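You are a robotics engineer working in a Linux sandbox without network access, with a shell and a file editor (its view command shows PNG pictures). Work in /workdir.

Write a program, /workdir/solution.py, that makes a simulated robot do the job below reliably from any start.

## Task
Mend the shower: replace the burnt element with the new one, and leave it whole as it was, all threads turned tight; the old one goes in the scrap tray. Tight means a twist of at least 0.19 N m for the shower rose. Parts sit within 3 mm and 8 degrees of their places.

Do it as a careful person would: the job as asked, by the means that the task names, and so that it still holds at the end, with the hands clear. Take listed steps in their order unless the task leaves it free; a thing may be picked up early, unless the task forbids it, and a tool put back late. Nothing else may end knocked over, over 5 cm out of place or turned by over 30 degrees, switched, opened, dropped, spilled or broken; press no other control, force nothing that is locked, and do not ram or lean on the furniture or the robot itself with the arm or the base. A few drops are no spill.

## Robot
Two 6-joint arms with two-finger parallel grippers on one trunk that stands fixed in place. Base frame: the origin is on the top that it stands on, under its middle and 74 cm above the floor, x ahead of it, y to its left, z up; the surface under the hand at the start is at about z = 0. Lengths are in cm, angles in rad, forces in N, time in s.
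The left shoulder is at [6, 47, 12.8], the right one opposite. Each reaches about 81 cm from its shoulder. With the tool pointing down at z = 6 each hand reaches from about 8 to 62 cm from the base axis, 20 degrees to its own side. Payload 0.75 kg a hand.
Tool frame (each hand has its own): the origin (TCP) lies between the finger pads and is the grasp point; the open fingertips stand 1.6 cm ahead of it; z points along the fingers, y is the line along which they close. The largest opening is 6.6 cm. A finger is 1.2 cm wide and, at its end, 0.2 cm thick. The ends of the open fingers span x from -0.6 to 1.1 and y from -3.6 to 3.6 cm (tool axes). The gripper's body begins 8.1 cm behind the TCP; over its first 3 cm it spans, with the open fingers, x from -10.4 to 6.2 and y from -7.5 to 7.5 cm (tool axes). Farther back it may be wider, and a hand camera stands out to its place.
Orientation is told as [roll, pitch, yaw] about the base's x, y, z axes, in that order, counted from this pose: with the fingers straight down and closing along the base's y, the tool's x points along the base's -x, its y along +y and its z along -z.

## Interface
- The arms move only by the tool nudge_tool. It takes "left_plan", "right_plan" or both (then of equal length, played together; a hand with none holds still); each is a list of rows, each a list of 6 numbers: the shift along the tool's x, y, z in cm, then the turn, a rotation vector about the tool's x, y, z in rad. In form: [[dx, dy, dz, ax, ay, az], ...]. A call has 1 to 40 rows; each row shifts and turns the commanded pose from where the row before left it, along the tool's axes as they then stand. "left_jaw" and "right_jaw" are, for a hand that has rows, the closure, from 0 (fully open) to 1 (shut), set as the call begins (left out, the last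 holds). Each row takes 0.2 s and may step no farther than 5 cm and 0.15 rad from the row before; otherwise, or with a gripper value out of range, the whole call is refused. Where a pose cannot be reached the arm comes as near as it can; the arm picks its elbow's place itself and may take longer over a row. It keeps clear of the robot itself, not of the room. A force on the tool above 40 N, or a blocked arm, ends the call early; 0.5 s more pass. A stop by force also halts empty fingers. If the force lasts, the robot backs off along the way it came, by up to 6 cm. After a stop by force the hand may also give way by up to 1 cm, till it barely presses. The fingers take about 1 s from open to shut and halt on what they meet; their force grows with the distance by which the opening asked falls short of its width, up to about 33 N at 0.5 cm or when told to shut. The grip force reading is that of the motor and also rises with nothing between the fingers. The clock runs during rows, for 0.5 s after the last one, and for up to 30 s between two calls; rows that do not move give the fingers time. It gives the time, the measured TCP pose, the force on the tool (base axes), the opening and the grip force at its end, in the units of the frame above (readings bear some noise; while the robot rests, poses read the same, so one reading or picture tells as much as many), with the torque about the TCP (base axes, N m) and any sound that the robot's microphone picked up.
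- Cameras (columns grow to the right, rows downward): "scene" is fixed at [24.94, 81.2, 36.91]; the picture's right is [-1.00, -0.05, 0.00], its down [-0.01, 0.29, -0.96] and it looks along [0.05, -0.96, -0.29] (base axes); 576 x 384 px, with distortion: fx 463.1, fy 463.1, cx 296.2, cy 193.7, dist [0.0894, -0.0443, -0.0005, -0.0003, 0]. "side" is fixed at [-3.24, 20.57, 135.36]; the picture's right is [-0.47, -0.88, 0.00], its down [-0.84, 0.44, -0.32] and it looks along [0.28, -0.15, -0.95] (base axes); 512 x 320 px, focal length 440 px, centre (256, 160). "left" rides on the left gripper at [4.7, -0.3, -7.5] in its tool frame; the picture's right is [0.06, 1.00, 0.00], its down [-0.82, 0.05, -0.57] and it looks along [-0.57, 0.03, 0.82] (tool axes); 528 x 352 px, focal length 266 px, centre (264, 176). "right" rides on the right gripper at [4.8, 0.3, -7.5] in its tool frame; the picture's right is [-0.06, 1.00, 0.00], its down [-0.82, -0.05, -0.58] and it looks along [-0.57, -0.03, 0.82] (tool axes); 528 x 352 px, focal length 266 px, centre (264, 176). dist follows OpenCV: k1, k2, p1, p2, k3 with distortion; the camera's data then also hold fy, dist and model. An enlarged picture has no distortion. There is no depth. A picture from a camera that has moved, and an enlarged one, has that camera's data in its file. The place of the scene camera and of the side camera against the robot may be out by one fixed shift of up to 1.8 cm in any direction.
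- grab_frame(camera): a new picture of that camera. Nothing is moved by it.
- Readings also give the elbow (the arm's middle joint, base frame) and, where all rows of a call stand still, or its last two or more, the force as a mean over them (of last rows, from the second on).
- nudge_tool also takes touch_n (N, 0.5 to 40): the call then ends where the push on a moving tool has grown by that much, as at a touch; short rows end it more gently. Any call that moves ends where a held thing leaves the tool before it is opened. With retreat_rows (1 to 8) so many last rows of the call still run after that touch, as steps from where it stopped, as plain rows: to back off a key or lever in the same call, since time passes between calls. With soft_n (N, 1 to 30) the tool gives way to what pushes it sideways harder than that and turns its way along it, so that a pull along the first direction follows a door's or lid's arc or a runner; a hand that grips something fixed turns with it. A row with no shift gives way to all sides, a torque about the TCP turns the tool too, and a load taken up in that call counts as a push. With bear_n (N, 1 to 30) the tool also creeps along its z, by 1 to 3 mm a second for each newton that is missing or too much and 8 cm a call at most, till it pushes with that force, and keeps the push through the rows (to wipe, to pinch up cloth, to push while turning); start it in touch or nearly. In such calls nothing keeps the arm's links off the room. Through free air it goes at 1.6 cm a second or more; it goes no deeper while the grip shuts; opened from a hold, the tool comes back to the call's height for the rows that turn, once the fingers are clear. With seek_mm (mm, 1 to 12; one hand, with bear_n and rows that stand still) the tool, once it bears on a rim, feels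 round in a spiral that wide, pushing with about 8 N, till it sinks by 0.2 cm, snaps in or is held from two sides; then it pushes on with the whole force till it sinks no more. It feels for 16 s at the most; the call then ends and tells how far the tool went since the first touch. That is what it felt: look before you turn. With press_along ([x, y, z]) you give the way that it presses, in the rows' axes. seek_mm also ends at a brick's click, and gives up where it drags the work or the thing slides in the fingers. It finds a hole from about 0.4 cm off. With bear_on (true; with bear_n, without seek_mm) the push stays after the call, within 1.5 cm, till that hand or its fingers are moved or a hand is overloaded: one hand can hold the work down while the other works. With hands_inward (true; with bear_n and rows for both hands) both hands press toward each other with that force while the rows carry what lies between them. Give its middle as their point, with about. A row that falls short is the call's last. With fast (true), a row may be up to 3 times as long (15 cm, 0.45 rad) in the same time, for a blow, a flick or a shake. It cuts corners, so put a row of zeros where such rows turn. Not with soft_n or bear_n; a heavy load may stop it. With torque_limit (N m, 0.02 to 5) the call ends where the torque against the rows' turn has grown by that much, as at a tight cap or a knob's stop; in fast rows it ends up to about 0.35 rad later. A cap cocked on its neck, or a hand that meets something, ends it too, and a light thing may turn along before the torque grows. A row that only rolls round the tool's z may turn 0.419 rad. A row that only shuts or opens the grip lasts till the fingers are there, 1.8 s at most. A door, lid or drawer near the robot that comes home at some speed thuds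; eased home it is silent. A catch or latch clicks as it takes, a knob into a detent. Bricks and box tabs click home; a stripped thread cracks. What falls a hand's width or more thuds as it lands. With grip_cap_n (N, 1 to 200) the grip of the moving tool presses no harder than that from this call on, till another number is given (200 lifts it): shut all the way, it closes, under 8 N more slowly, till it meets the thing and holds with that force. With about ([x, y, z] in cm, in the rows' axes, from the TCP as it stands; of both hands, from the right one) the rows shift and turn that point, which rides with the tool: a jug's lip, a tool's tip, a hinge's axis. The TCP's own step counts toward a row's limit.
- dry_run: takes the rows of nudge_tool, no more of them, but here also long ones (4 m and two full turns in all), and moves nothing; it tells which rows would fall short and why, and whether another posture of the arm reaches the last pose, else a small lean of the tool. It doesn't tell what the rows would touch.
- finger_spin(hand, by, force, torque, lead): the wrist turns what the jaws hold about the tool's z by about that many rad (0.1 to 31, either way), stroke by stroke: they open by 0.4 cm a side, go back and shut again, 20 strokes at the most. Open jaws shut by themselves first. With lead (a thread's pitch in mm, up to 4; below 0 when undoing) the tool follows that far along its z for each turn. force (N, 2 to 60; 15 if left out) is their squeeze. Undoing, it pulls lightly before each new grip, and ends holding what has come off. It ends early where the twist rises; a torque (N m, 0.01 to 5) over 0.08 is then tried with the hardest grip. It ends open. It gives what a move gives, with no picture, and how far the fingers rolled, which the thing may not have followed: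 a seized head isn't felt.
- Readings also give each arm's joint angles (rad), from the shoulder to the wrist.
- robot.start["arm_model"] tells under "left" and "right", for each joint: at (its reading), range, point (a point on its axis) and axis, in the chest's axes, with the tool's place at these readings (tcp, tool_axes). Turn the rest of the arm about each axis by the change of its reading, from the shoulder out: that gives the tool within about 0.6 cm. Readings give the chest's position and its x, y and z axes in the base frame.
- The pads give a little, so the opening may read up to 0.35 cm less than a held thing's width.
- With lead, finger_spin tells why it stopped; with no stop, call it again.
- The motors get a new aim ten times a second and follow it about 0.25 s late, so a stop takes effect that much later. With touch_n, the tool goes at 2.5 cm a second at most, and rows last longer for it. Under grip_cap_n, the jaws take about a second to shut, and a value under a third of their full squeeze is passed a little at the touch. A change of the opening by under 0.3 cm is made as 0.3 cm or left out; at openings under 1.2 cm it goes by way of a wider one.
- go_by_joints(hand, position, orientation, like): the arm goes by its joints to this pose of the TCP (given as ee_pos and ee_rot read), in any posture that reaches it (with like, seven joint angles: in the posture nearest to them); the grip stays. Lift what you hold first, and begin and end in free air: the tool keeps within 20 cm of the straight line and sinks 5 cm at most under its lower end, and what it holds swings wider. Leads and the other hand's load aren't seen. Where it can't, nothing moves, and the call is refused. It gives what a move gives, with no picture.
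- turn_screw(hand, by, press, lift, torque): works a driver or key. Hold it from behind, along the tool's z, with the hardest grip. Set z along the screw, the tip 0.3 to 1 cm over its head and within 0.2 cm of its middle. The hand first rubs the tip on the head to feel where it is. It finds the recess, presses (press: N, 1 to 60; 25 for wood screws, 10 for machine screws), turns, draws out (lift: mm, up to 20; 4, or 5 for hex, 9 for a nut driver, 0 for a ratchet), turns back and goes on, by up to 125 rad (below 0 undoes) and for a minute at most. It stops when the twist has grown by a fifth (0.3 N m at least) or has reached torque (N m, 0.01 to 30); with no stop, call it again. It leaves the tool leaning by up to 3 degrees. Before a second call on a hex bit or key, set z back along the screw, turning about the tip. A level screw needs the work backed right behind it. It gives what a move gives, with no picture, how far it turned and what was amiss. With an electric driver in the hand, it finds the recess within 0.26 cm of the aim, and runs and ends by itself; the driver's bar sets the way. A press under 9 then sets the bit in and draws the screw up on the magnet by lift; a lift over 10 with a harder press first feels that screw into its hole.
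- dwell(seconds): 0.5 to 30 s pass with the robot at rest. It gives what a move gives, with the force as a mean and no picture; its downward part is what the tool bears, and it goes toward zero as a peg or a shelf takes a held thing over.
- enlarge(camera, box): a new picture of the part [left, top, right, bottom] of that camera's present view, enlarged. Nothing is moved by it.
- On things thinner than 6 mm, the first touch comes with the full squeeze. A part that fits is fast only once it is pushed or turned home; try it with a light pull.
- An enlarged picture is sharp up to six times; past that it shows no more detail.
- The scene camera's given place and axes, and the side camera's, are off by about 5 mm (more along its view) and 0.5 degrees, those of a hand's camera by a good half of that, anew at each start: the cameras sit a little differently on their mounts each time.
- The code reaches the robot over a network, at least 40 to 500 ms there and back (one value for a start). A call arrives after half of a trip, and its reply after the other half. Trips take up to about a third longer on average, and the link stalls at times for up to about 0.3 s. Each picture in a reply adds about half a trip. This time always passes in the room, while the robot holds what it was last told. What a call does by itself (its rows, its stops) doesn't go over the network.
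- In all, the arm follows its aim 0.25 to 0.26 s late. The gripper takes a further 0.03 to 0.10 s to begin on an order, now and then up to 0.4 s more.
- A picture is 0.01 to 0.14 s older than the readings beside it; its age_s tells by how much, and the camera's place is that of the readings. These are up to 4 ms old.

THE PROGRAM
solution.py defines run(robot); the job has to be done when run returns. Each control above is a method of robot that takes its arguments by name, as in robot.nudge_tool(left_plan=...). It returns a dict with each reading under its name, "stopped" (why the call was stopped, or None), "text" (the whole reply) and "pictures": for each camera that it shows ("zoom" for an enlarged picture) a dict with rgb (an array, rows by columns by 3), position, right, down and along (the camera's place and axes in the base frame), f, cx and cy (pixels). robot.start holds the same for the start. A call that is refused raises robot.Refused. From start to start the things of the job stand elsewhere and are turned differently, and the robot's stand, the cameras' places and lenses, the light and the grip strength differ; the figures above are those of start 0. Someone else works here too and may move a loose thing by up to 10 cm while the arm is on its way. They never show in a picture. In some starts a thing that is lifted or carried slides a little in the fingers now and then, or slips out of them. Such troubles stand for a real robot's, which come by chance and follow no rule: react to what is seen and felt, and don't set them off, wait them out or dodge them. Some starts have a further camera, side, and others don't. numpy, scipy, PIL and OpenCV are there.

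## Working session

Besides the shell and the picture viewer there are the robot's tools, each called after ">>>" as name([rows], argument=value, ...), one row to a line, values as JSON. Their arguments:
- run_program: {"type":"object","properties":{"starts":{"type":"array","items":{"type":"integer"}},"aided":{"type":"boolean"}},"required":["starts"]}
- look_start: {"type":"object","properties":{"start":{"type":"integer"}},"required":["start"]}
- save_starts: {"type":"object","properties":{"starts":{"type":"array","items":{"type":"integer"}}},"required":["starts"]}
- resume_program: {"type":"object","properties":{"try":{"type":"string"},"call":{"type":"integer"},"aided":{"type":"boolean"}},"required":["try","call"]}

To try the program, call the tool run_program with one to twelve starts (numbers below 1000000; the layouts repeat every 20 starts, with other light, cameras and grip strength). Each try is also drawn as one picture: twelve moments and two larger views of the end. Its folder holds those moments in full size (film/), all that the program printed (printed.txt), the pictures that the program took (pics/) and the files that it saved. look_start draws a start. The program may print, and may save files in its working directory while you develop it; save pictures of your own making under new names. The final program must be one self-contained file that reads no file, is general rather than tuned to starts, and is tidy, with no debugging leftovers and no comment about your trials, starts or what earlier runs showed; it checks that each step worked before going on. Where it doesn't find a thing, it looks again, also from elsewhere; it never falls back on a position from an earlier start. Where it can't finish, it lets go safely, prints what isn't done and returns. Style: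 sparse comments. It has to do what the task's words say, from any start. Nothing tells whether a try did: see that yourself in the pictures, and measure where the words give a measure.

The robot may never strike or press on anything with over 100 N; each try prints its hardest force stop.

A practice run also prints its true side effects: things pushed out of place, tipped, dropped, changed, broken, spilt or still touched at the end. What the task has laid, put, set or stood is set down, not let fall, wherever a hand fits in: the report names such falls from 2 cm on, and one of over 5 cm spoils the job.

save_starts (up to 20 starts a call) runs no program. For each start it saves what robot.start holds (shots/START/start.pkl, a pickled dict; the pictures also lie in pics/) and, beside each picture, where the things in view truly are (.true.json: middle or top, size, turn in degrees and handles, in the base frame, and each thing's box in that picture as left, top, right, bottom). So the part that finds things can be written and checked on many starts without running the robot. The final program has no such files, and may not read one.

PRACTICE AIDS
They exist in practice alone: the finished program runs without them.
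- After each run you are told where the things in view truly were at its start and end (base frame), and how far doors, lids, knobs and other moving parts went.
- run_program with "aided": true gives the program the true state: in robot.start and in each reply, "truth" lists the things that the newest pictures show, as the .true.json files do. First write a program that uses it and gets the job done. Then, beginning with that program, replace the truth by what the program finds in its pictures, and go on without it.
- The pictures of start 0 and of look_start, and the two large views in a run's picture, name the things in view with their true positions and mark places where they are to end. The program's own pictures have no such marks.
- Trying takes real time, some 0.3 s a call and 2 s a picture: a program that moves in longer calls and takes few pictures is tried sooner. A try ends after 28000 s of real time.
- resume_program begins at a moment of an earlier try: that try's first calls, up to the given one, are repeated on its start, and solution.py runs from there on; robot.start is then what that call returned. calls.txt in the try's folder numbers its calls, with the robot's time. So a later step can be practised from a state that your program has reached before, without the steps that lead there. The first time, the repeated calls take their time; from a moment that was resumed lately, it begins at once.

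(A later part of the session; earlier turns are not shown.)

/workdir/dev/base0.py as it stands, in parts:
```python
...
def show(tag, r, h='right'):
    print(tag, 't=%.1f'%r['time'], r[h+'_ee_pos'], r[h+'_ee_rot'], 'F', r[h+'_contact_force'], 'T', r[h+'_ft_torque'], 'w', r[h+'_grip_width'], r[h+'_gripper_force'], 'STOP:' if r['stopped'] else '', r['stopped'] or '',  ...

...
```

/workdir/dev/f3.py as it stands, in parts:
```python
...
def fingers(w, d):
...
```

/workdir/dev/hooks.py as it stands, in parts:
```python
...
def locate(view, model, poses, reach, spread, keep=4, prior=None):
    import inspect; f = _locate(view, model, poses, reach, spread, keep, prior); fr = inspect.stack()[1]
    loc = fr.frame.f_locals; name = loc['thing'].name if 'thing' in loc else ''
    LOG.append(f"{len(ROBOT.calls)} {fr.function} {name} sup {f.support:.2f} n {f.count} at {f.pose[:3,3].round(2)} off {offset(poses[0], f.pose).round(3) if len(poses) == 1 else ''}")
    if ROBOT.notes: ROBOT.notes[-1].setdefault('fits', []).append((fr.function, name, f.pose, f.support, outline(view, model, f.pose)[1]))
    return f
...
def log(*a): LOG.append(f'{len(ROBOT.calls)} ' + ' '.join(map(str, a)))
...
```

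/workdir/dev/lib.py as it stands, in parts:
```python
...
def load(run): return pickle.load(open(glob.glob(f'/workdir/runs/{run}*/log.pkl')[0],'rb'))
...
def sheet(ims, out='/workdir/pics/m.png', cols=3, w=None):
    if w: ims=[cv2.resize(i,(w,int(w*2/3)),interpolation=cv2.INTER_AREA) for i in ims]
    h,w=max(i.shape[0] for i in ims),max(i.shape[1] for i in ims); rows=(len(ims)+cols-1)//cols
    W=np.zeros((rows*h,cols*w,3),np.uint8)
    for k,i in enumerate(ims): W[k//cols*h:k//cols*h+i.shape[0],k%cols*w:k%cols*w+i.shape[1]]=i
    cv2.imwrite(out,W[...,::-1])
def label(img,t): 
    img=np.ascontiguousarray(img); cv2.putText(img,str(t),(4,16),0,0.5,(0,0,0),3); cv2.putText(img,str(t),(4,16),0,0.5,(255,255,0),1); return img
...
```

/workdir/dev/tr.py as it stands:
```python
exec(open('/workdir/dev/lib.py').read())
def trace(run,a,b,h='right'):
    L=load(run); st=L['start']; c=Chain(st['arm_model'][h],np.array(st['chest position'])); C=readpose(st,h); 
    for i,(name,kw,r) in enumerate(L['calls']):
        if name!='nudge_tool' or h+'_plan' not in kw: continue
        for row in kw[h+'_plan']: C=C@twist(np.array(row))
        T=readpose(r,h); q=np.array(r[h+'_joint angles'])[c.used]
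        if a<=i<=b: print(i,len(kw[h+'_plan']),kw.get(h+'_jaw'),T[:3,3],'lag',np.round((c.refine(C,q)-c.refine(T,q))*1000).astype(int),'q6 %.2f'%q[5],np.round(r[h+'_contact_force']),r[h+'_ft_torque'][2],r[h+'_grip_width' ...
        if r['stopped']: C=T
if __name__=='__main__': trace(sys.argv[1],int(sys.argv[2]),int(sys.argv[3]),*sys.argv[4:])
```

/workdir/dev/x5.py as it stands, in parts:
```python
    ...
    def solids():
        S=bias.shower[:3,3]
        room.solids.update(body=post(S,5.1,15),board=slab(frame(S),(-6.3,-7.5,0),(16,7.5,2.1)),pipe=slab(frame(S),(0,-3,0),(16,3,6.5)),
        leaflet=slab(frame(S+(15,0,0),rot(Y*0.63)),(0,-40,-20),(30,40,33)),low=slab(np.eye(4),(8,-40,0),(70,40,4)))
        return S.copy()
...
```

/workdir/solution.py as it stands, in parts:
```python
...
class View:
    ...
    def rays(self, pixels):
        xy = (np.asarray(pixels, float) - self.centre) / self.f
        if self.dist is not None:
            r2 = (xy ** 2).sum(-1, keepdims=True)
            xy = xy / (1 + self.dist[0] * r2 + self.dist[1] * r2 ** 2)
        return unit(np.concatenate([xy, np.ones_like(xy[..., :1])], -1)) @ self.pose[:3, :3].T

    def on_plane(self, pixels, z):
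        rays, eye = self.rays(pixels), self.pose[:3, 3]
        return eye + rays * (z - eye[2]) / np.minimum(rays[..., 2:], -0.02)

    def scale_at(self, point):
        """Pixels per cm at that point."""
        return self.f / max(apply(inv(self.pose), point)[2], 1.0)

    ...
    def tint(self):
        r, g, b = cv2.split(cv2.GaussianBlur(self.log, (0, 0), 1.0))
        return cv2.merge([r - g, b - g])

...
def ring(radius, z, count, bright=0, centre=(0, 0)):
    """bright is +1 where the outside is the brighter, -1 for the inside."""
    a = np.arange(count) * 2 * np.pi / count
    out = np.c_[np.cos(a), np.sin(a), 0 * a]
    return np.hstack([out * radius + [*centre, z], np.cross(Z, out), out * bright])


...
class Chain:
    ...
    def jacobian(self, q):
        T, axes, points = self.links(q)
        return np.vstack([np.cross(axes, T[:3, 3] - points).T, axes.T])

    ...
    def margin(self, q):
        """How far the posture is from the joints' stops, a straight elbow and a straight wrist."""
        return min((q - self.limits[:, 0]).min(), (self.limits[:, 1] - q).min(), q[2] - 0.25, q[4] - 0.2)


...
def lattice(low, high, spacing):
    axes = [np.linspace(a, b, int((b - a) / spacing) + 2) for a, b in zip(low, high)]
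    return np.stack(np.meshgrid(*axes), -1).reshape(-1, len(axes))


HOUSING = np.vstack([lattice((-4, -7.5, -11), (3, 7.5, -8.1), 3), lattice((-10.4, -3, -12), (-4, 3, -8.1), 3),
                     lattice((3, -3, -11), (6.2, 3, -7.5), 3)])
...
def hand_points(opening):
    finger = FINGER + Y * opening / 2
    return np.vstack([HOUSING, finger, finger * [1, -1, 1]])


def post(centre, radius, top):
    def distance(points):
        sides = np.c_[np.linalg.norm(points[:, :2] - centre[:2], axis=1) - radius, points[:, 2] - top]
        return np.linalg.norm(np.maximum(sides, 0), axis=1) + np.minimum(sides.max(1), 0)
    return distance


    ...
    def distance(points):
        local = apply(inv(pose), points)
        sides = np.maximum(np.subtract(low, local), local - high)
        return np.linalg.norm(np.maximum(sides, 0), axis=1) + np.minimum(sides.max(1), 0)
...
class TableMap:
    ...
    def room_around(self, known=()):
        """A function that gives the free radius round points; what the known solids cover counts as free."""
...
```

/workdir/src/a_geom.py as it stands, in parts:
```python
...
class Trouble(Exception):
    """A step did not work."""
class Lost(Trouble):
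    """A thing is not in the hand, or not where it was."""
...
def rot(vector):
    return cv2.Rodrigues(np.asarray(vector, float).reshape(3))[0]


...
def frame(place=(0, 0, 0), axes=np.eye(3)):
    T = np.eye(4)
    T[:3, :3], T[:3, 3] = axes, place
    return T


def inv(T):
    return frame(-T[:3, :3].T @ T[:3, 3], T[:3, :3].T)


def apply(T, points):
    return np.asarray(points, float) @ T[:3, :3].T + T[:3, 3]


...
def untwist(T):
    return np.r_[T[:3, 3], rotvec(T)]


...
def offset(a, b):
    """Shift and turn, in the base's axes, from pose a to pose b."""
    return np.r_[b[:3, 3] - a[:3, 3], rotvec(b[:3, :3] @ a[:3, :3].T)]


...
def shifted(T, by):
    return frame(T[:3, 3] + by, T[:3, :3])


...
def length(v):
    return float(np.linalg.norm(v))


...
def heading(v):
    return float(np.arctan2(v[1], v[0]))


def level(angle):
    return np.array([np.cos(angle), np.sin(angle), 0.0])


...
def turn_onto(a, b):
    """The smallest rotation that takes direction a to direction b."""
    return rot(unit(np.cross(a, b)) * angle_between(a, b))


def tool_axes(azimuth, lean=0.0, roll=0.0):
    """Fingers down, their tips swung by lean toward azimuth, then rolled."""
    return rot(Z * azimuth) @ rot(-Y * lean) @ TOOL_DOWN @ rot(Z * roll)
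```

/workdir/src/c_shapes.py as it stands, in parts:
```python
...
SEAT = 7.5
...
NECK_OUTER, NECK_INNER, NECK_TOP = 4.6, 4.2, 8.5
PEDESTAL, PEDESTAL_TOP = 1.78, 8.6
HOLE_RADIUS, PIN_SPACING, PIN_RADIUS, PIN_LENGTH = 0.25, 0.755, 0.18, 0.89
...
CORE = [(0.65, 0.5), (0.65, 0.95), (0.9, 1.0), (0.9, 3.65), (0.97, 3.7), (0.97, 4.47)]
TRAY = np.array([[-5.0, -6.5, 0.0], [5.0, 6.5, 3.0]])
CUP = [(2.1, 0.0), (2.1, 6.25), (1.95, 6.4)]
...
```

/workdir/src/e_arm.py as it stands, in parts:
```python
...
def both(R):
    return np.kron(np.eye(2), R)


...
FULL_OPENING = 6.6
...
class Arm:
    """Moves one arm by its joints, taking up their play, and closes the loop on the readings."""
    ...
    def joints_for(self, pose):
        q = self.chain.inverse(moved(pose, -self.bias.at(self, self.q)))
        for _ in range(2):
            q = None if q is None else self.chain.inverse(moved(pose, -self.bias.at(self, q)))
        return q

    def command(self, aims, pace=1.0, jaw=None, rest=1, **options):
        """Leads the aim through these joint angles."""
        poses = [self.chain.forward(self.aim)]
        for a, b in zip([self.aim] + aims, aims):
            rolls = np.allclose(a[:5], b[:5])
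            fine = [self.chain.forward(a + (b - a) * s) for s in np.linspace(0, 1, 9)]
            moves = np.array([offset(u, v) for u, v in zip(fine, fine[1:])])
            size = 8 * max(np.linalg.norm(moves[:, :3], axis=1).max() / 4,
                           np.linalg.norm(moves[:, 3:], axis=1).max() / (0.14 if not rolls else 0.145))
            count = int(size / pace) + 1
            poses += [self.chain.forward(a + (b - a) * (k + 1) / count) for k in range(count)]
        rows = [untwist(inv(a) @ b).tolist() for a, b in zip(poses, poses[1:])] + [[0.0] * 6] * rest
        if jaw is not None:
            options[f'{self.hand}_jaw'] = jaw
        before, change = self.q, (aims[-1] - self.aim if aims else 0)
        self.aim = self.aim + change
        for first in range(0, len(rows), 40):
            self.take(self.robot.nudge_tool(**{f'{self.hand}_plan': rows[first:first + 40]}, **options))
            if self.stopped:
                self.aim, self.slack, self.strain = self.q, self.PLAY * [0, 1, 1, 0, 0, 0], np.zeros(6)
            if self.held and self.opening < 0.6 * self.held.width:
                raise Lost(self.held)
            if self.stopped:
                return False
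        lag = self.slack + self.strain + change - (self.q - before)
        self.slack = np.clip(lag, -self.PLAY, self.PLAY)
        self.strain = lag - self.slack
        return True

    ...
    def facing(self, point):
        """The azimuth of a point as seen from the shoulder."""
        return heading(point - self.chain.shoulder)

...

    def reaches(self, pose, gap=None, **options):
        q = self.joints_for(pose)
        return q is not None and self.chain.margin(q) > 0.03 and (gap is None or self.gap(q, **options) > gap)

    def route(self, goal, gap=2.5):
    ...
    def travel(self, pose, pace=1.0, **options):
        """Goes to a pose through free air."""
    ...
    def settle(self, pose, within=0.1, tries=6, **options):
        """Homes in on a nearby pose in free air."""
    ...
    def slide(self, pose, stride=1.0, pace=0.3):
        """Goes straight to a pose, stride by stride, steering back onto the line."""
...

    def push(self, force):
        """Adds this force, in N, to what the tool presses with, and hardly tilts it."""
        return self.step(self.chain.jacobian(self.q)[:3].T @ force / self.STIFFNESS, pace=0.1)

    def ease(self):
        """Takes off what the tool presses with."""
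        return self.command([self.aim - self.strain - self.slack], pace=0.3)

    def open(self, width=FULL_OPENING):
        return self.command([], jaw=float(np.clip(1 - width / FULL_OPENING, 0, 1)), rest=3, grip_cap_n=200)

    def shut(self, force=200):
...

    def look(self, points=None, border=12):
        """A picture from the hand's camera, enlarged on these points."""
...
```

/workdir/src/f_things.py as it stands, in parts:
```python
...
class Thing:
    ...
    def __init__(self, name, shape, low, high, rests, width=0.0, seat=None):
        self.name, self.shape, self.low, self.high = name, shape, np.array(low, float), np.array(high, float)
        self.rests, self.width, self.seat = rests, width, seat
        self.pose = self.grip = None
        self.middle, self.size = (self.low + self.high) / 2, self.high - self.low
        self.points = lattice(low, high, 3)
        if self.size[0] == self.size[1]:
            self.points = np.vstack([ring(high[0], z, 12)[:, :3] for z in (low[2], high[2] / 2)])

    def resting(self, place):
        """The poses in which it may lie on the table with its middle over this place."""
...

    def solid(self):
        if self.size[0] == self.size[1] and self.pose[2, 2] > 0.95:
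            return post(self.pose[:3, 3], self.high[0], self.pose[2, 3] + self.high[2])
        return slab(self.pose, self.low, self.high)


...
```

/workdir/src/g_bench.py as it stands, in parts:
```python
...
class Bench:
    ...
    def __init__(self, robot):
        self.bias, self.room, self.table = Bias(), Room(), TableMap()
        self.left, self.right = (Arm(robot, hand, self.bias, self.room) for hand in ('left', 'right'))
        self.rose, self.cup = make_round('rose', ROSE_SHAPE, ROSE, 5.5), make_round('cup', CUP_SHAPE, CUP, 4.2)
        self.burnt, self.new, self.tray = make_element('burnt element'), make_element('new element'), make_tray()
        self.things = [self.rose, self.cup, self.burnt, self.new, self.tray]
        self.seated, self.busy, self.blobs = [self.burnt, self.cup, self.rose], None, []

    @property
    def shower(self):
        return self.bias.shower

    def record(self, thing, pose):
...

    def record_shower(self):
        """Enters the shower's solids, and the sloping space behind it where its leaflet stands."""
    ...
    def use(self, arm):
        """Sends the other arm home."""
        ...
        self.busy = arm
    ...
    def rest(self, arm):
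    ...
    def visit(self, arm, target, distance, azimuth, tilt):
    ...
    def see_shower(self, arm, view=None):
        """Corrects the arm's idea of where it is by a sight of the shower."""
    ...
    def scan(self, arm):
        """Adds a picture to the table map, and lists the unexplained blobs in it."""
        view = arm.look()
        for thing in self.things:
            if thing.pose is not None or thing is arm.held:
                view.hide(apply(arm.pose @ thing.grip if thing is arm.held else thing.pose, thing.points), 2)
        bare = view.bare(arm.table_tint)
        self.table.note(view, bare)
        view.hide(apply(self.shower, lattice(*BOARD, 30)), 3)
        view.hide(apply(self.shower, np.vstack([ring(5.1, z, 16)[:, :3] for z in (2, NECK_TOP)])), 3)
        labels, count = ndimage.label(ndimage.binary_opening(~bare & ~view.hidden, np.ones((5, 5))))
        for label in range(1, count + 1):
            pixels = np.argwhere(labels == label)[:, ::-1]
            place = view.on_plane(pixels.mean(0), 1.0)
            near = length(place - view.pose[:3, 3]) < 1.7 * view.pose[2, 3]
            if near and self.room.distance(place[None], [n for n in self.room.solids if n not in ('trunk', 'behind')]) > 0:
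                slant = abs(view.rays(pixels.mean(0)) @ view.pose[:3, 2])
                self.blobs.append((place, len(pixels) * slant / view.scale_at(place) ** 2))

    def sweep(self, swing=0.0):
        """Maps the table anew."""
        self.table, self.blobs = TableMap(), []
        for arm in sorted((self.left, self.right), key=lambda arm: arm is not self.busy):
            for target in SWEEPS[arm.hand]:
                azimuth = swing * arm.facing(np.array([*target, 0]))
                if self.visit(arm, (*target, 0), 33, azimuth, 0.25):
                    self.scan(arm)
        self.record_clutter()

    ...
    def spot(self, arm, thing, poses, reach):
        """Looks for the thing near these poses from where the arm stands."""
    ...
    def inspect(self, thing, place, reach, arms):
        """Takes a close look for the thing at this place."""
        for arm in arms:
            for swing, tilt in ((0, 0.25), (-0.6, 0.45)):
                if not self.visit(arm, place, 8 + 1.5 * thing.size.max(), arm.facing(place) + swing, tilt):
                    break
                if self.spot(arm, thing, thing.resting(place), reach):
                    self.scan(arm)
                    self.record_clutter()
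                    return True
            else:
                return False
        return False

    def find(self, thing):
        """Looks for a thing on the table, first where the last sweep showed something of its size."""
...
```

```bash
cd /workdir && cat > dev/show.py <<'E'
exec(open('/workdir/dev/lib.py').read())
# show.py RUN a b [cols w] : pictures between calls a and b with fits drawn
run=sys.argv[1]; a,b=int(sys.argv[2]),int(sys.argv[3]); L=pickle.load(open(f'/workdir/runs/{run}/log.pkl','rb')); ims=[]
for n in L['notes']:
    if a<=n['n']<=b and 'pose' in n and (len(sys.argv)<7 or n['tag'] in sys.argv[6:]):
        im=list(L['calls'][n['n']-1][2]['pictures'].values())[0]['rgb'].copy(); t=f"{n['n']} {n['hand'][0]} {n['tag']}"
        fits=n.get('fits',[])[-3:]
        for (fn,name,pose,sup,px),col in zip(fits,[(255,0,255),(0,255,255),(255,255,0)]):
            t+=f' {sup:.2f}'
            for p in px: 
                u,v=np.rint(np.clip(p,-999,999)).astype(int)
                if 0<=u<im.shape[1] and 0<=v<im.shape[0]: im[v:v+2,u:u+2]=col
        ims.append(label(im,t))
sheet(ims,cols=int(sys.argv[4]) if len(sys.argv)>4 else 3,w=int(sys.argv[5]) if len(sys.argv)>5 else None)
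E
cut -c1-400 runs/023_start9/trace.txt; grep -n spot runs/023_start1[45]/trace.txt; python dev/tr.py 023_start9/../023_start9 44 60 left; python dev/show.py 023_start9 28 60 4 400; python -c "
import cv2,numpy as np
m=cv2.imread('/workdir/pics/m.png'); a=np.hstack([cv2.resize(cv2.imread(f'/workdir/runs/023_start{s}/map.png'),None,fx=3,fy=3,interpolation=0) for s in (14,15)]); cv2.imwrite('/workdir/pics/m.png',np.vstack([m,np.pad(a,((0,0),(0,100),(0,0)))]))"
```

```text
2 calibrate  sup 1.00 n 98 at [ 0.57 -0.05 -0.66] off 
6 calibrate  sup 1.00 n 99 at [ 0.72  0.14 -0.44] off 
10 find_shower  sup 0.30 n 208 at [32.31 -0.67  1.98] off 
10 find_shower  sup 0.93 n 163 at [ 38.61 -15.16   1.06] off 
12 see_shower  sup 0.95 n 186 at [ 37.   -14.92  -0.37] off [-0.114  0.229 -0.366 -0.008  0.016  0.006]
14 see_shower  sup 0.89 n 167 at [ 36.62 -14.12   0.37] off [-0.109  0.737  0.366  0.024 -0.009  0.007]
16 see_shower  sup 0.87 n 181 at [ 36.21 -14.64  -0.01] off [ 0.03   0.01  -0.013 -0.001 -0.001  0.001]
18 see_shower  sup 0.85 n 185 at [ 35.78 -14.48  -0.04] off [-0.049 -0.09  -0.04   0.005  0.003  0.001]
21 see_shower  sup 0.90 n 232 at [ 36.68 -15.63   0.78] off [ 1.021 -1.389  0.783 -0.03   0.013  0.03 ]
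23 see_shower  sup 0.85 n 198 at [ 36.05 -14.44   0.02] off [ 0.216  0.061  0.021  0.004 -0.005  0.007]
25 see_shower  sup 0.80 n 183 at [ 35.61 -14.75  -0.09] off [-0.239 -0.158 -0.09  -0.002  0.002 -0.002]
42 [([11.3, 39.4, 1.0], 14), ([36.2, 18.5, 1.0], 144), ([34.2, 3.4, 1.0], 49), ([33.1, -0.4, 1.0], 39), ([36.0, 18.3, 1.0], 156), ([37.0, 55.2, 1.0], 7), ([36.8, 1.7, 1.0], 15), ([38.2, 18.9, 1.0], 94), ([39.9, -6.1, 1.0], 0), ([46.9, -6.0, 1.0], 1), ([51.2, -18.6, 1.0], 3), ([11.2, -43.8, 1.0], 74), ([36.4, -5.2, 1.0], 3), ([33.4, -0.8, 1.0], 23), ([36.6, -0.7, 1.0], 2), ([37.7, 13.3, 1.0], 34), 
45 spot scrap tray sup 0.89 n 110 at [36.09 18.31 -0.31] off 
48 spot new element sup 0.16 n 105 at [12.67 43.5   0.73] off 
runs/023_start14/trace.txt:21:51 spot scrap tray sup 0.96 n 101 at [27.38 27.49 -0.31] off 
runs/023_start14/trace.txt:22:55 spot new element sup 0.91 n 107 at [12.63 -7.63  0.97] off 
runs/023_start15/trace.txt:12:45 spot scrap tray sup 0.94 n 108 at [36.85 17.86 -0.11] off 
runs/023_start15/trace.txt:13:48 spot new element sup 0.78 n 112 at [50.3   6.53  1.  ] off 
46 10 None [12.08 38.69 10.23] lag [  8 -17  17  15  -5  -2] q6 0.02 [ 6. -5.  6.] 0.01 6.6  
48 6 None [12.07 38.87 10.14] lag [ -417  -222   101   155    26 -1022] q6 -0.02 [ 2. -8.  5.] -0.02 6.6  
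49 6 None [12.06 38.88 10.12] lag [-2777  -688  -137  -165   839 -3021] q6 -0.02 [ 3. -8.  4.] -0.01 6.6  
50 6 None [12.06 38.89 10.11] lag [-13663   -395   -379   3753    548 -15707] q6 -0.02 [ 4. -4.  4.] -0.05 6.6  
```

View /workdir/pics/m.png

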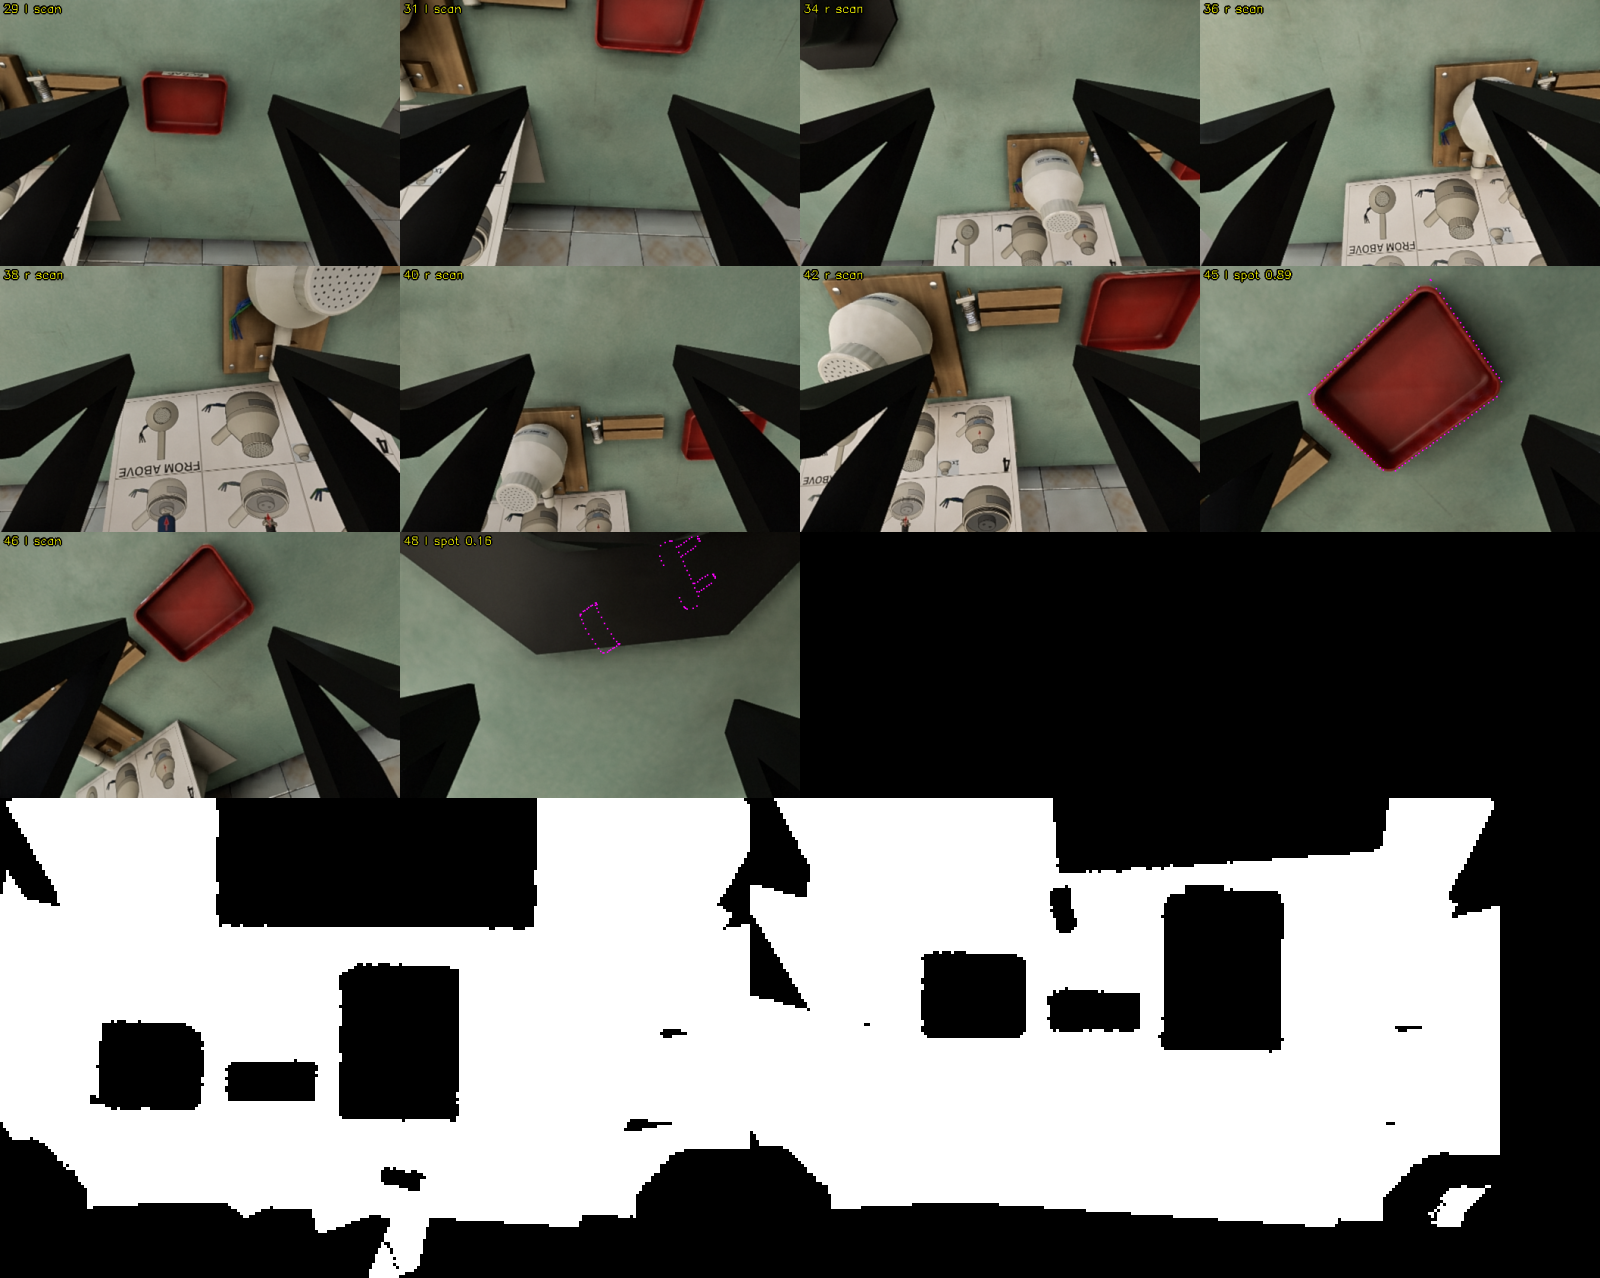

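```bash
cd /workdir && python - <<'E'
s=open('src/g_bench.py').read()
s=s.replace('''        self.seated, self.busy, self.blobs = [self.burnt, self.cup, self.rose], None, []
''','''        self.seated, self.busy, self.blobs = [self.burnt, self.cup, self.rose], None, []
        for arm in (self.left, self.right):
            self.room.solids[arm.hand + ' base'] = post(arm.chain.shoulder, 12, 5)
''')
a=s.index("        labels, count = ndimage.label(ndimage.binary_opening(~bare"); b=s.index("    def sweep(")
s=s[:a]+'''        fixed = [name for name in self.room.solids if name not in ('trunk', 'behind', 'left base', 'right base')]
        pale = np.linalg.norm(view.tint() - arm.table_tint, axis=-1) < 0.33
        for mask in (~bare & ~view.hidden, ~bare & ~view.hidden & pale):
            labels, count = ndimage.label(ndimage.binary_opening(mask, np.ones((6, 6))))
            for label in range(1, count + 1):
                pixels = np.argwhere(labels == label)[:, ::-1]
                place, ray = view.on_plane(pixels.mean(0), 1.0), view.rays(pixels.mean(0))
                if ray[2] < -0.6 and self.room.distance(place[None], fixed) > 0.5:
                    self.blobs.append((place, len(pixels) * (ray @ view.pose[:3, 2]) / view.scale_at(place) ** 2))

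'''+s[b:]
s=s.replace('''                if not self.visit(arm, place, 8 + 1.5 * thing.size.max(), arm.facing(place) + swing, tilt):
                    break
                if self.spot(arm, thing, thing.resting(place), reach):
''','''                if not self.visit(arm, place, 5 + 1.5 * (thing.size.max() + reach), arm.facing(place) + swing, tilt):
                    break
                if self.spot(arm, thing, thing.resting(place), reach):
''')
open('src/g_bench.py','w').write(s)
s=open('src/e_arm.py').read()
s=s.replace('''    def push(self, force):
        """Adds this force, in N, to what the tool presses with, and hardly tilts it."""
        return self.step(self.chain.jacobian(self.q)[:3].T @ force / self.STIFFNESS, pace=0.1)
''','''    def push(self, force, pace=0.1):
        """Adds this force, in N, to what the tool presses with, and hardly tilts it."""
        return self.step(self.chain.jacobian(self.q)[:3].T @ force / self.STIFFNESS, pace=pace)

    def roll_to(self, angle, **options):
        """Turns the last joint alone; angles grow clockwise as seen along the fingers."""
        return self.step(np.eye(6)[5] * (self.chain.roll_sense * angle - self.q[5]), **options)

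    @property
    def roll(self):
        return self.chain.roll_sense * self.q[5]
''')
s=s.replace('''    def reaches(self, pose, gap=None, **options):
        q = self.joints_for(pose)
        return q is not None and self.chain.margin(q) > 0.03 and (gap is None or self.gap(q, **options) > gap)
''','''    def reaches(self, pose, gap=None, margin=0.03, **options):
        q = self.joints_for(pose)
        return q is not None and self.chain.margin(q) > margin and (gap is None or self.gap(q, **options) > gap)
''')
s=s.replace("            rolls = np.allclose(a[:5], b[:5])\n","").replace("(0.14 if not rolls else 0.145)","0.14")
open('src/e_arm.py','w').write(s)
E
cat > src/h_job.py <<'E'


# ---------------------------------------------------------------- handling

BACK = frame(-4.5 * Z)
KNOB_GRIP, CUP_GRIP, COIL_GRIP = 6.9, 4.7, 2.7
CUP_LEAN, PULL_LEAN, PICK_LEAN = 0.5, 0.87, 0.6
STROKE, PITCH, TIGHT = 2.7, 0.2, 0.5


def grasp_upright(height, azimuth, lean):
    """A grasp of a standing thing at this height above its foot."""
    return lambda pose: frame(apply(pose, height * Z), tool_axes(azimuth, lean))


def grasp_lying(lean, bank=0.0, flip=True, aside=0.0, opening=3.4):
    """A grasp of a lying element by its coil, the fingertips just above what it lies on."""
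    def grasp(pose):
        pins = heading(-pose[:3, 2])
        axes = rot(level(pins) * bank) @ tool_axes(pins, lean, np.pi * flip)
        tips = hand_points(opening)[len(HOUSING):] @ axes[2]
        contact = apply(pose, COIL_GRIP * Z) + aside * level(pins + np.pi / 2)
        return frame(contact + axes[:, 2] * (-0.72 - tips.min()) / axes[2, 2], axes)
    return grasp


class Handler(Bench):
    """Picks, carries, sets down, pulls out and pushes home."""

    def take(self, arm, thing, grasp, opening):
        """Goes to the thing, looks once more, and shuts the fingers on it."""
        self.use(arm).travel(grasp(thing.pose) @ BACK)
        if thing in self.seated:
            self.see_shower(arm)
        elif not self.spot(arm, thing, [thing.pose], 1.5):
            raise Lost(thing)
        pose = grasp(thing.pose)
        if opening < FULL_OPENING:
            arm.open(opening)
        arm.slide(pose @ frame(-2.2 * Z), 1.2)
        arm.settle(pose @ frame(-2.2 * Z), 0.12, 3)
        arm.slide(pose, 0.8)
        arm.settle(pose, 0.12, 3)
        self.shut_on(arm, thing)

    def shut_on(self, arm, thing):
        if not -0.5 < arm.shut() - thing.width < 0.25:
            self.let_go(arm, thing.width + 1.2)
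            raise Lost(thing)
        thing.grip = inv(arm.pose) @ thing.pose
        thing.grip[1, 3] -= apply(thing.grip, thing.middle)[1]
        arm.held = thing
        self.record(thing, None)

    def let_go(self, arm, opening):
        """Opens the fingers and draws back along them."""
        if arm.held:
            self.record(arm.held, arm.pose @ arm.held.grip)
        arm.held = None
        arm.open(opening)
        arm.slide(arm.pose @ BACK, 1.2)
        arm.open()

    def check_grip(self, arm):
        """Measures how the thing sits in the fingers."""
        thing = arm.held
        pose = arm.pose @ thing.grip
        view = arm.look(apply(pose, thing.points), 6)
        spread = [0.4] * 3 + [0.06, 0.06, 0.001 if thing.round else 0.1]
        fit = locate(view, thing.shape, [arm.pose @ thing.grip], 1.0, spread)
        if fit.support > 0.5:
            thing.grip = inv(arm.pose) @ fit.pose
        return fit.support > 0.5

    def holding_at(self, arm, pose):
        """The tool's pose that puts what it holds in this pose."""
        return pose @ inv(arm.held.grip)

    def set_down(self, arm, pose):
        """Sets what the hand holds on the table in this pose, and lets go."""
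        arm.travel(shifted(self.holding_at(arm, pose), 2.5 * Z))
        if arm.held.round:
            self.check_grip(arm)
        arm.slide(shifted(self.holding_at(arm, pose), -0.15 * Z), 0.9)
        self.let_go(arm, arm.held.width + 1.5)

    def free_places(self, near, roomy):
        """Places on the table, the best first: roomy ones not far from near."""
        places = np.c_[lattice((12, -46), (50, 24), 2), np.zeros(len(lattice((12, -46), (50, 24), 2)))]
        room = self.table.room_around()(places)
        for name in ['behind', 'body'] + [thing.name for thing in self.things if thing.pose is not None]:
            room = np.minimum(room, self.room.solids[name](places + Z))
        merit = np.minimum(room, roomy) - 0.2 * np.linalg.norm(places - near, axis=1)
        return [(places[i], room[i]) for i in np.argsort(-merit)]

    def park(self, arm):
        """Stands the held part on a free spot beside the shower."""
        thing = arm.held
        axes = (arm.pose @ thing.grip)[:3, :3]
        axes = turn_onto(axes[:, 2], Z) @ axes
        for place, room in self.free_places(apply(self.shower, -20 * Y), thing.high[0] + 7):
            pose = self.holding_at(arm, frame(place, axes))
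            if room > thing.high[0] + 2 and all(arm.reaches(shifted(pose, z * Z), 1, 0.3, but=['table']) for z in (0, 6)):
                return self.set_down(arm, frame(place, axes))
        raise Trouble(f'no room to set the {thing.name} down')

    def force(self, arm, direction, done):
        """Presses or pulls harder step by step until done() holds."""
        for step, pace in ((3, 0.1), (6, 0.3), (14, 1.0)):
            for _ in range(int(33 / step)):
                going = arm.push(direction * step, pace)
                if done():
                    return True
                if not going:
                    break
            arm.ease()
        return False

    def pull_out(self, arm, clear):
        """Pulls the held part out of its seat, straight up by clear."""
        part, start = arm.held, arm.pose
        if not self.force(arm, Z, lambda: arm.pose[2, 3] > start[2, 3] + 0.7):
            self.let_go(arm, part.width + 1.4)
            raise Trouble(f'the {part.name} does not come out')
        self.seated.remove(part)
        arm.slide(shifted(start, max(clear, arm.pose[2, 3] - start[2, 3]) * Z))

    def measure(self, arm, seat):
        """How the held part stands off its seat, from fresh pictures of both."""
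        self.check_grip(arm)
        self.see_shower(arm, arm.look(apply(self.shower, ring(5.3, NECK_TOP, 16)[:, :3])))
        return offset(seat, arm.pose @ arm.held.grip)

    def enter(self, arm, seat, heights, mouth, within):
        """Brings the held part down over its seat and into it, mouth being the height at which it enters."""
        def over(height):
            return self.holding_at(arm, shifted(seat, height * Z))

        arm.travel(over(heights[0]))
        for height in heights:
            arm.slide(over(height))
            off = self.measure(arm, seat)
        for _ in range(8):
            for _ in range(4):
                arm.settle(over(mouth + 0.25), 0.7 * within, 4)
                off = self.measure(arm, seat)
                if length(off[:2]) < within and length(off[3:]) < 0.04:
                    break
            arm.slide(over(mouth - 0.5), 0.27)
            off = self.measure(arm, seat)
            if off[2] < mouth - 0.22:
                arm.slide(over(0.15), 0.3)
                return
            arm.slide(shifted(arm.pose, 0.35 * Z))
        raise Trouble(f'the {arm.held.name} does not go into its seat')

    def push_home(self, arm, seat):
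        part = arm.held
        arm.heard.clear()
        home = self.force(arm, -Z, lambda: any('snap' in sound for sound in arm.heard))
        arm.ease()
        self.measure(arm, seat)
        self.let_go(arm, part.width + 1.4)
        self.seated.append(part)
        self.record_shower()
        if not home:
            raise Trouble(f'the {part.name} did not snap home')


# ---------------------------------------------------------------- the job

class Job(Handler):

    def on_axis(self, arm, height):
        """The upright tool pose over the shower's axis, at the hand's present roll."""
        return frame(apply(self.shower, height * Z), turn_onto(arm.pose[:3, 2], -Z) @ arm.pose[:3, :3])

    def over_cup(self, arm):
        """The pose in which the held rose is clear above the cup, leaning no more than the reach asks for."""
        place = apply(self.shower, (SEAT + KNOB_GRIP + CUP[-1][1] + 2) * Z)
        for lean in (0, 0.1, 0.2, 0.3):
            pose = frame(place, tool_axes(arm.facing(place), lean))
            if arm.reaches(pose, margin=0.3):
                return pose
        raise Trouble('the shower is out of reach')

    def grip_rose(self, arm, roll, height):
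        arm.roll_to(roll)
        arm.settle(self.on_axis(arm, SEAT + KNOB_GRIP + height), 0.13, 4)
        self.record(self.rose, shifted(self.shower @ self.rose.seat, height * Z))
        self.shut_on(arm, self.rose)

    def take_rose_off(self):
        arm, rose = self.use(self.right), self.rose
        above = grasp_upright(KNOB_GRIP, arm.facing(rose.pose[:3, 3]), 0)(rose.pose)
        arm.travel(above @ frame(-3.5 * Z))
        self.see_shower(arm)
        arm.slide(above)
        self.see_shower(arm)
        self.undone = 0.0
        for _ in range(8):
            self.grip_rose(arm, STROKE, min(self.undone * PITCH / (2 * np.pi), 0.65))
            arm.roll_to(-STROKE)
            self.undone += STROKE - arm.roll
            height = arm.pose[2, 3]
            arm.push(6 * Z)
            if arm.pose[2, 3] > height + 0.08:
                arm.push(5 * Z)
            if arm.pose[2, 3] > height + 0.5:
                break
            arm.ease()
            arm.held = None
            arm.open()
        else:
            raise Trouble('the rose does not come off')
        self.seated.remove(rose)
        arm.slide(self.on_axis(arm, SEAT + KNOB_GRIP + 3))
        arm.roll_to(0)
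        self.check_grip(arm)
        arm.slide(self.over_cup(arm))
        self.park(arm)

    def cup_grasp(self):
        return grasp_upright(CUP_GRIP, self.right.facing(self.shower[:3, 3]), CUP_LEAN)

    def take_cup_off(self):
        arm = self.right
        self.take(arm, self.cup, self.cup_grasp(), FULL_OPENING)
        self.pull_out(arm, PEDESTAL_TOP + CORE[-1][1] - SEAT + 1.5)
        self.check_grip(arm)
        self.park(arm)

    def lay_in_tray(self, arm):
        """Lays the held element on the tray's floor, as flat as the hand allows."""
        thing = arm.held
        body = apply(thing.grip, lattice((-0.6, -1.3, -PIN_LENGTH), (0.6, 1.3, CORE[-1][1]), 9))
        lowest, middle = np.vstack([body, hand_points(3.3)[len(HOUSING):]]), apply(thing.grip, thing.middle)

        def over_tray(azimuth, lean):
            axes, place = tool_axes(azimuth, lean), self.tray.pose[:3, 3]
            return frame([*(place - axes @ middle)[:2], TRAY_FLOOR + 0.1 - (lowest @ axes[2]).min()], axes)

        ways = [(arm.facing(self.tray.pose[:3, 3]) + swing, lean)
                for swing in (0, 0.5, -0.5, 1, -1, 1.6, -1.6) for lean in (-0.45, -0.3, 0, 0.3)]
        ways.sort(key=lambda way: round(apply(over_tray(*way), middle)[2], 1))
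        for way in ways:
            pose = over_tray(*way)
            if all(arm.reaches(shifted(pose, z * Z), 1, 0.1, but=['table', 'unseen', self.tray.name]) for z in (0, 8)):
                break
        else:
            raise Trouble('the scrap tray is out of reach')
        arm.travel(shifted(pose, 8 * Z))
        arm.slide(pose, 1.5)
        self.let_go(arm, 3.3)

    def scrap_burnt(self):
        arm = self.left
        self.find(self.tray)
        middle = apply(self.shower, 9 * Z)
        if self.visit(arm, middle, 20, arm.facing(middle), 1.1):
            self.see_shower(arm)
        self.take(arm, self.burnt, grasp_upright(COIL_GRIP + 0.3, arm.facing(middle), PULL_LEAN), 4.2)
        self.pull_out(arm, 3.5)
        self.check_grip(arm)
        self.lay_in_tray(arm)

    def can_take(self, arm, pose, opening, gap, margin):
        clear = dict(opening=opening, but=['table', self.new.name, self.burnt.name])
        return arm.reaches(pose, gap, margin, **clear) and arm.reaches(pose @ BACK, gap, margin, **clear)

    def plain_grasp(self, thing, arms):
        """The arm, grasp and opening that pick a lying element with the most room."""
        choices = []
        for arm in arms:
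            for flip, lean, bank in itertools.product((0, 1), (0, 0.2, -0.2, 0.4, -0.4), (0, 0.2, -0.2)):
                if not self.can_take(arm, grasp_lying(lean, bank, flip)(thing.pose), 3.4, None, 0.05):
                    continue
                for opening, aside in ((3.4, 0), (2.7, 0), (2.7, 0.25), (2.7, -0.25)):
                    grasp = grasp_lying(lean, bank, flip, aside, opening)
                    q = arm.joints_for(grasp(thing.pose))
                    gap = arm.gap(q, opening, ['table', thing.name, 'left', 'right'])
                    merit = (2 * min(gap, 0.8) + 2 * min(arm.chain.margin(q), 0.4) + 0.3 * (opening + (arm is self.right))
                             - 0.5 * abs(lean) - 2 * abs(bank) - 0.3 * abs(aside))
                    choices.append((merit, gap, arm, grasp, opening))
        if not choices:
            raise Trouble(f'the {thing.name} is out of reach')
        return max(choices, key=lambda choice: choice[0])[2:]

    def relay(self, thing, suits):
        """Lays an element elsewhere, in a pose that suits."""
        arm, grasp, opening = self.plain_grasp(thing, (self.right, self.left))
        middle, grip = apply(thing.pose, thing.middle), inv(grasp(thing.pose)) @ thing.pose
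        for place, room in self.free_places(middle, 9)[:300]:
            for turn in sorted(np.arange(-5, 7) * np.pi / 6, key=abs):
                pose = frame(place + Z * 0.95, rot(Z * turn)) @ frame(-middle) @ thing.pose
                if room > 5 and suits(pose) and self.can_take(arm, pose @ inv(grip), 3.4, 1.5, 0.15):
                    self.take(arm, thing, grasp, opening)
                    arm.slide(shifted(arm.pose, 3.5 * Z))
                    self.set_down(arm, pose)
                    if not self.inspect(thing, place + Z, 2, [arm]):
                        raise Lost(thing)
                    return
        raise Trouble(f'no place to lay the {thing.name}')

    def fit_new(self):
        arm, new, grasp = self.right, self.new, grasp_lying(PICK_LEAN)
        self.find(new)
        if not self.can_take(arm, grasp(new.pose), 3.4, 0.8, 0.12):
            self.relay(new, lambda pose: self.can_take(arm, grasp(pose), 3.4, 2, 0.4))
        self.take(arm, new, grasp, 3.4)
        arm.slide(shifted(arm.pose, 4 * Z))
        self.check_grip(arm)
        seats = [self.shower @ new.seat @ frame(axes=rot(Z * turn)) for turn in (0, np.pi)]
        seat = max(seats, key=lambda seat: self.holding_at(arm, seat)[:3, 2] @ level(arm.facing(seat[:3, 3])))
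        self.enter(arm, seat, (3.5, 1.8), PIN_LENGTH, 0.07)
        self.push_home(arm, seat)

    def put_cup_back(self):
        arm, cup = self.right, self.cup
        self.take(arm, cup, self.cup_grasp(), FULL_OPENING)
        arm.slide(shifted(arm.pose, 3 * Z))
        self.check_grip(arm)
        seat = self.shower @ cup.seat
        self.enter(arm, seat, (PEDESTAL_TOP + CORE[-1][1] - SEAT + 1.5, 4, 2.3), PEDESTAL_TOP - SEAT, 0.1)
        self.push_home(arm, seat)

    def rose_over(self, arm, height):
        """The tool's pose that holds the rose upright at this height above its seat."""
        axes = (arm.pose @ self.rose.grip)[:3, :3]
        return self.holding_at(arm, frame(apply(self.shower, (SEAT + height) * Z), turn_onto(axes[:, 2], Z) @ axes))

    def put_rose_back(self):
        arm, rose = self.right, self.rose
        self.take(arm, rose, grasp_upright(KNOB_GRIP, arm.facing(rose.pose[:3, 3]), 0), FULL_OPENING)
        arm.slide(shifted(arm.pose, 3 * Z))
        arm.travel(self.over_cup(arm))
        self.check_grip(arm)
        self.see_shower(arm)
        arm.slide(self.rose_over(arm, 3))
        self.check_grip(arm)
        self.see_shower(arm)
        arm.roll_to(-STROKE)
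        arm.slide(self.rose_over(arm, 1.5))
        arm.settle(self.rose_over(arm, 1.5), 0.12, 4)
        arm.slide(self.rose_over(arm, 0.7), 0.4)
        arm.push(-5 * Z)
        turned = 0.0
        for _ in range(6):
            free = arm.roll_to(STROKE, pace=0.7, torque_limit=0.25)
            turned += arm.roll + STROKE
            if not free or arm.chain.roll_sense * arm.torque[2] > 0.3:
                break
            arm.ease()
            arm.held = None
            arm.open()
            self.grip_rose(arm, -STROKE, max(0.6 - turned * PITCH / (2 * np.pi), 0))
        for _ in range(20):
            arm.command([arm.aim + np.eye(6)[5] * 0.03 * arm.chain.roll_sense], rest=3)
            if arm.torque[2] > TIGHT:
                break
        print('turned', turned / 6.283, arm.torque)
        self.let_go(arm, FULL_OPENING)
        self.seated.append(rose)
        self.record_shower()
E
python - <<'E'
s=open('/workdir/src/a_geom.py').read()
s=s.replace("import cv2\n","import itertools\n\nimport cv2\n"); open('/workdir/src/a_geom.py','w').write(s)
s=open('/workdir/src/c_shapes.py').read()
s=s.replace("TRAY = np.array([[-5.0, -6.5, 0.0], [5.0, 6.5, 3.0]])","TRAY, TRAY_FLOOR = np.array([[-5.0, -6.5, 0.0], [5.0, 6.5, 3.0]]), 0.4"); open('/workdir/src/c_shapes.py','w').write(s)
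s=open('/workdir/src/f_things.py').read()
s=s.replace("""        self.points = lattice(low, high, 3)
        if self.size[0] == self.size[1]:
""","""        self.round, self.points = self.size[0] == self.size[1], lattice(low, high, 3)
        if self.round:
""").replace("if self.size[0] == self.size[1] and self.pose","if self.round and self.pose"); open('/workdir/src/f_things.py','w').write(s)
E
cat >> dev/hooks.py <<'E'
def _wrap(cls, name):
    f = getattr(cls, name)
    def g(self, *a, **k):
        log('>', name, *[getattr(x, 'name', None) or getattr(x, 'hand', '') for x in a]); r = f(self, *a, **k)
        if r is not None and name in ('measure', 'force', 'check_grip'): log('<', name, np.round(r, 3), (untwist(a[0].held.grip).round(3) if name == 'check_grip' else ''))
        return r
    setattr(cls, name, g)
for _n in dir(Job):
    if _n in ('take', 'let_go', 'set_down', 'park', 'force', 'pull_out', 'measure', 'enter', 'push_home', 'relay', 'lay_in_tray', 'find', 'sweep', 'inspect', 'grip_rose', 'check_grip', 'recover', 'press_home') or _n.startswith(('take_', 'put_', 'scrap_', 'fit_')): _wrap(Job, _n)
_take = Arm.take
def take(self, reply):
    _take(self, reply)
    if self.stopped or reply.get('heard'): log('!!', self.hand, (self.stopped or '')[:110], reply.get('heard') or '', self.force, self.opening)
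Arm.take = take
E
cat > dev/x6.py <<'E'
def explore(robot):
    J=Job(robot)
    for step in (J.survey,J.take_rose_off,J.take_cup_off,J.scrap_burnt,J.fit_new,J.put_cup_back,J.put_rose_back): step()
    J.rest(J.right)
E
cat src/*.py dev/logwrap.py dev/hooks.py dev/x6.py > solution.py; python -c "import solution"
```

```text
(no output)
```

>>> run_program(starts=[0], aided=true)

```text
start 0: the program crashed; ended at 185 s after 96 calls; force stops 0; side effects: shower rose is still touched; picture: runs/024_start0/film.png
truly, at the start (base frame, cm): new element middle [22.0, -1.0, 1.0], turned 143.0 degrees; shower rose middle [36.5, -10.0, 11.1], turned -90.0 degrees; shower scrap top [36.5, 23.0, 0.4], turned -90.0 degrees; slotted block middle [35.0, 7.0, 0.8], turned -90.0 degrees; scrap tray middle [36.5, 23.0, 1.5], turned -90.0 degrees; shower leaflet middle [62.1, -23.1, 13.3], turned -100.0 degrees
truly, at the end (base frame, cm): new element middle [22.0, -1.0, 1.0], turned 143.0 degrees; heating cup middle [36.5, -10.0, 10.7], turned -90.0 degrees; shower rose middle [36.7, -9.8, 14.5], turned -89.0 degrees; shower scrap top [36.5, 23.0, 0.4], turned -90.0 degrees; slotted block middle [35.0, 7.0, 0.8], turned -90.0 degrees; shower leaflet middle [62.1, -23.1, 13.3], turned -100.0 degrees; scrap tray middle [36.5, 23.0, 1.5], turned -90.0 degrees
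real 102 s
Traceback (most recent call last):
  File "solution.py", line 1642, in run
    try: explore(robot)
         ~~~~~~~^^^^^^^
  File "solution.py", line 1661, in explore
    for step in (J.survey,J.take_rose_off,J.take_cup_off,J.scrap_burnt,J.fit_new,J.put_cup_back,J.put_rose_back): step()
                                                                                                                  ~~~~^^
  File "solution.py", line 1648, in g
    log('>', name, *[getattr(x, 'name', None) or getattr(x, 'hand', '') for x in a]); r = f(self, *a, **k)
                                                                                          ~^^^^^^^^^^^^^^^
  File "solution.py", line 1445, in take_rose_off
    self.check_grip(arm)
    ~~~~~~~~~~~~~~~^^^^^
  File "solution.py", line 1649, in g
    if r is not None and name in ('measure', 'force', 'check_grip'): log('<', name, np.round(r, 3), (untwist(a[0].held.grip).round(3) if name == 'check_grip' else ''))
                                                                                    ~~~~~~~~^^^^^^
numpy._core._exceptions._UFuncOutputCastingError: Cannot cast ufunc 'multiply' output from dtype('float64') to dtype('bool') with casting rule 'same_kind'
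```

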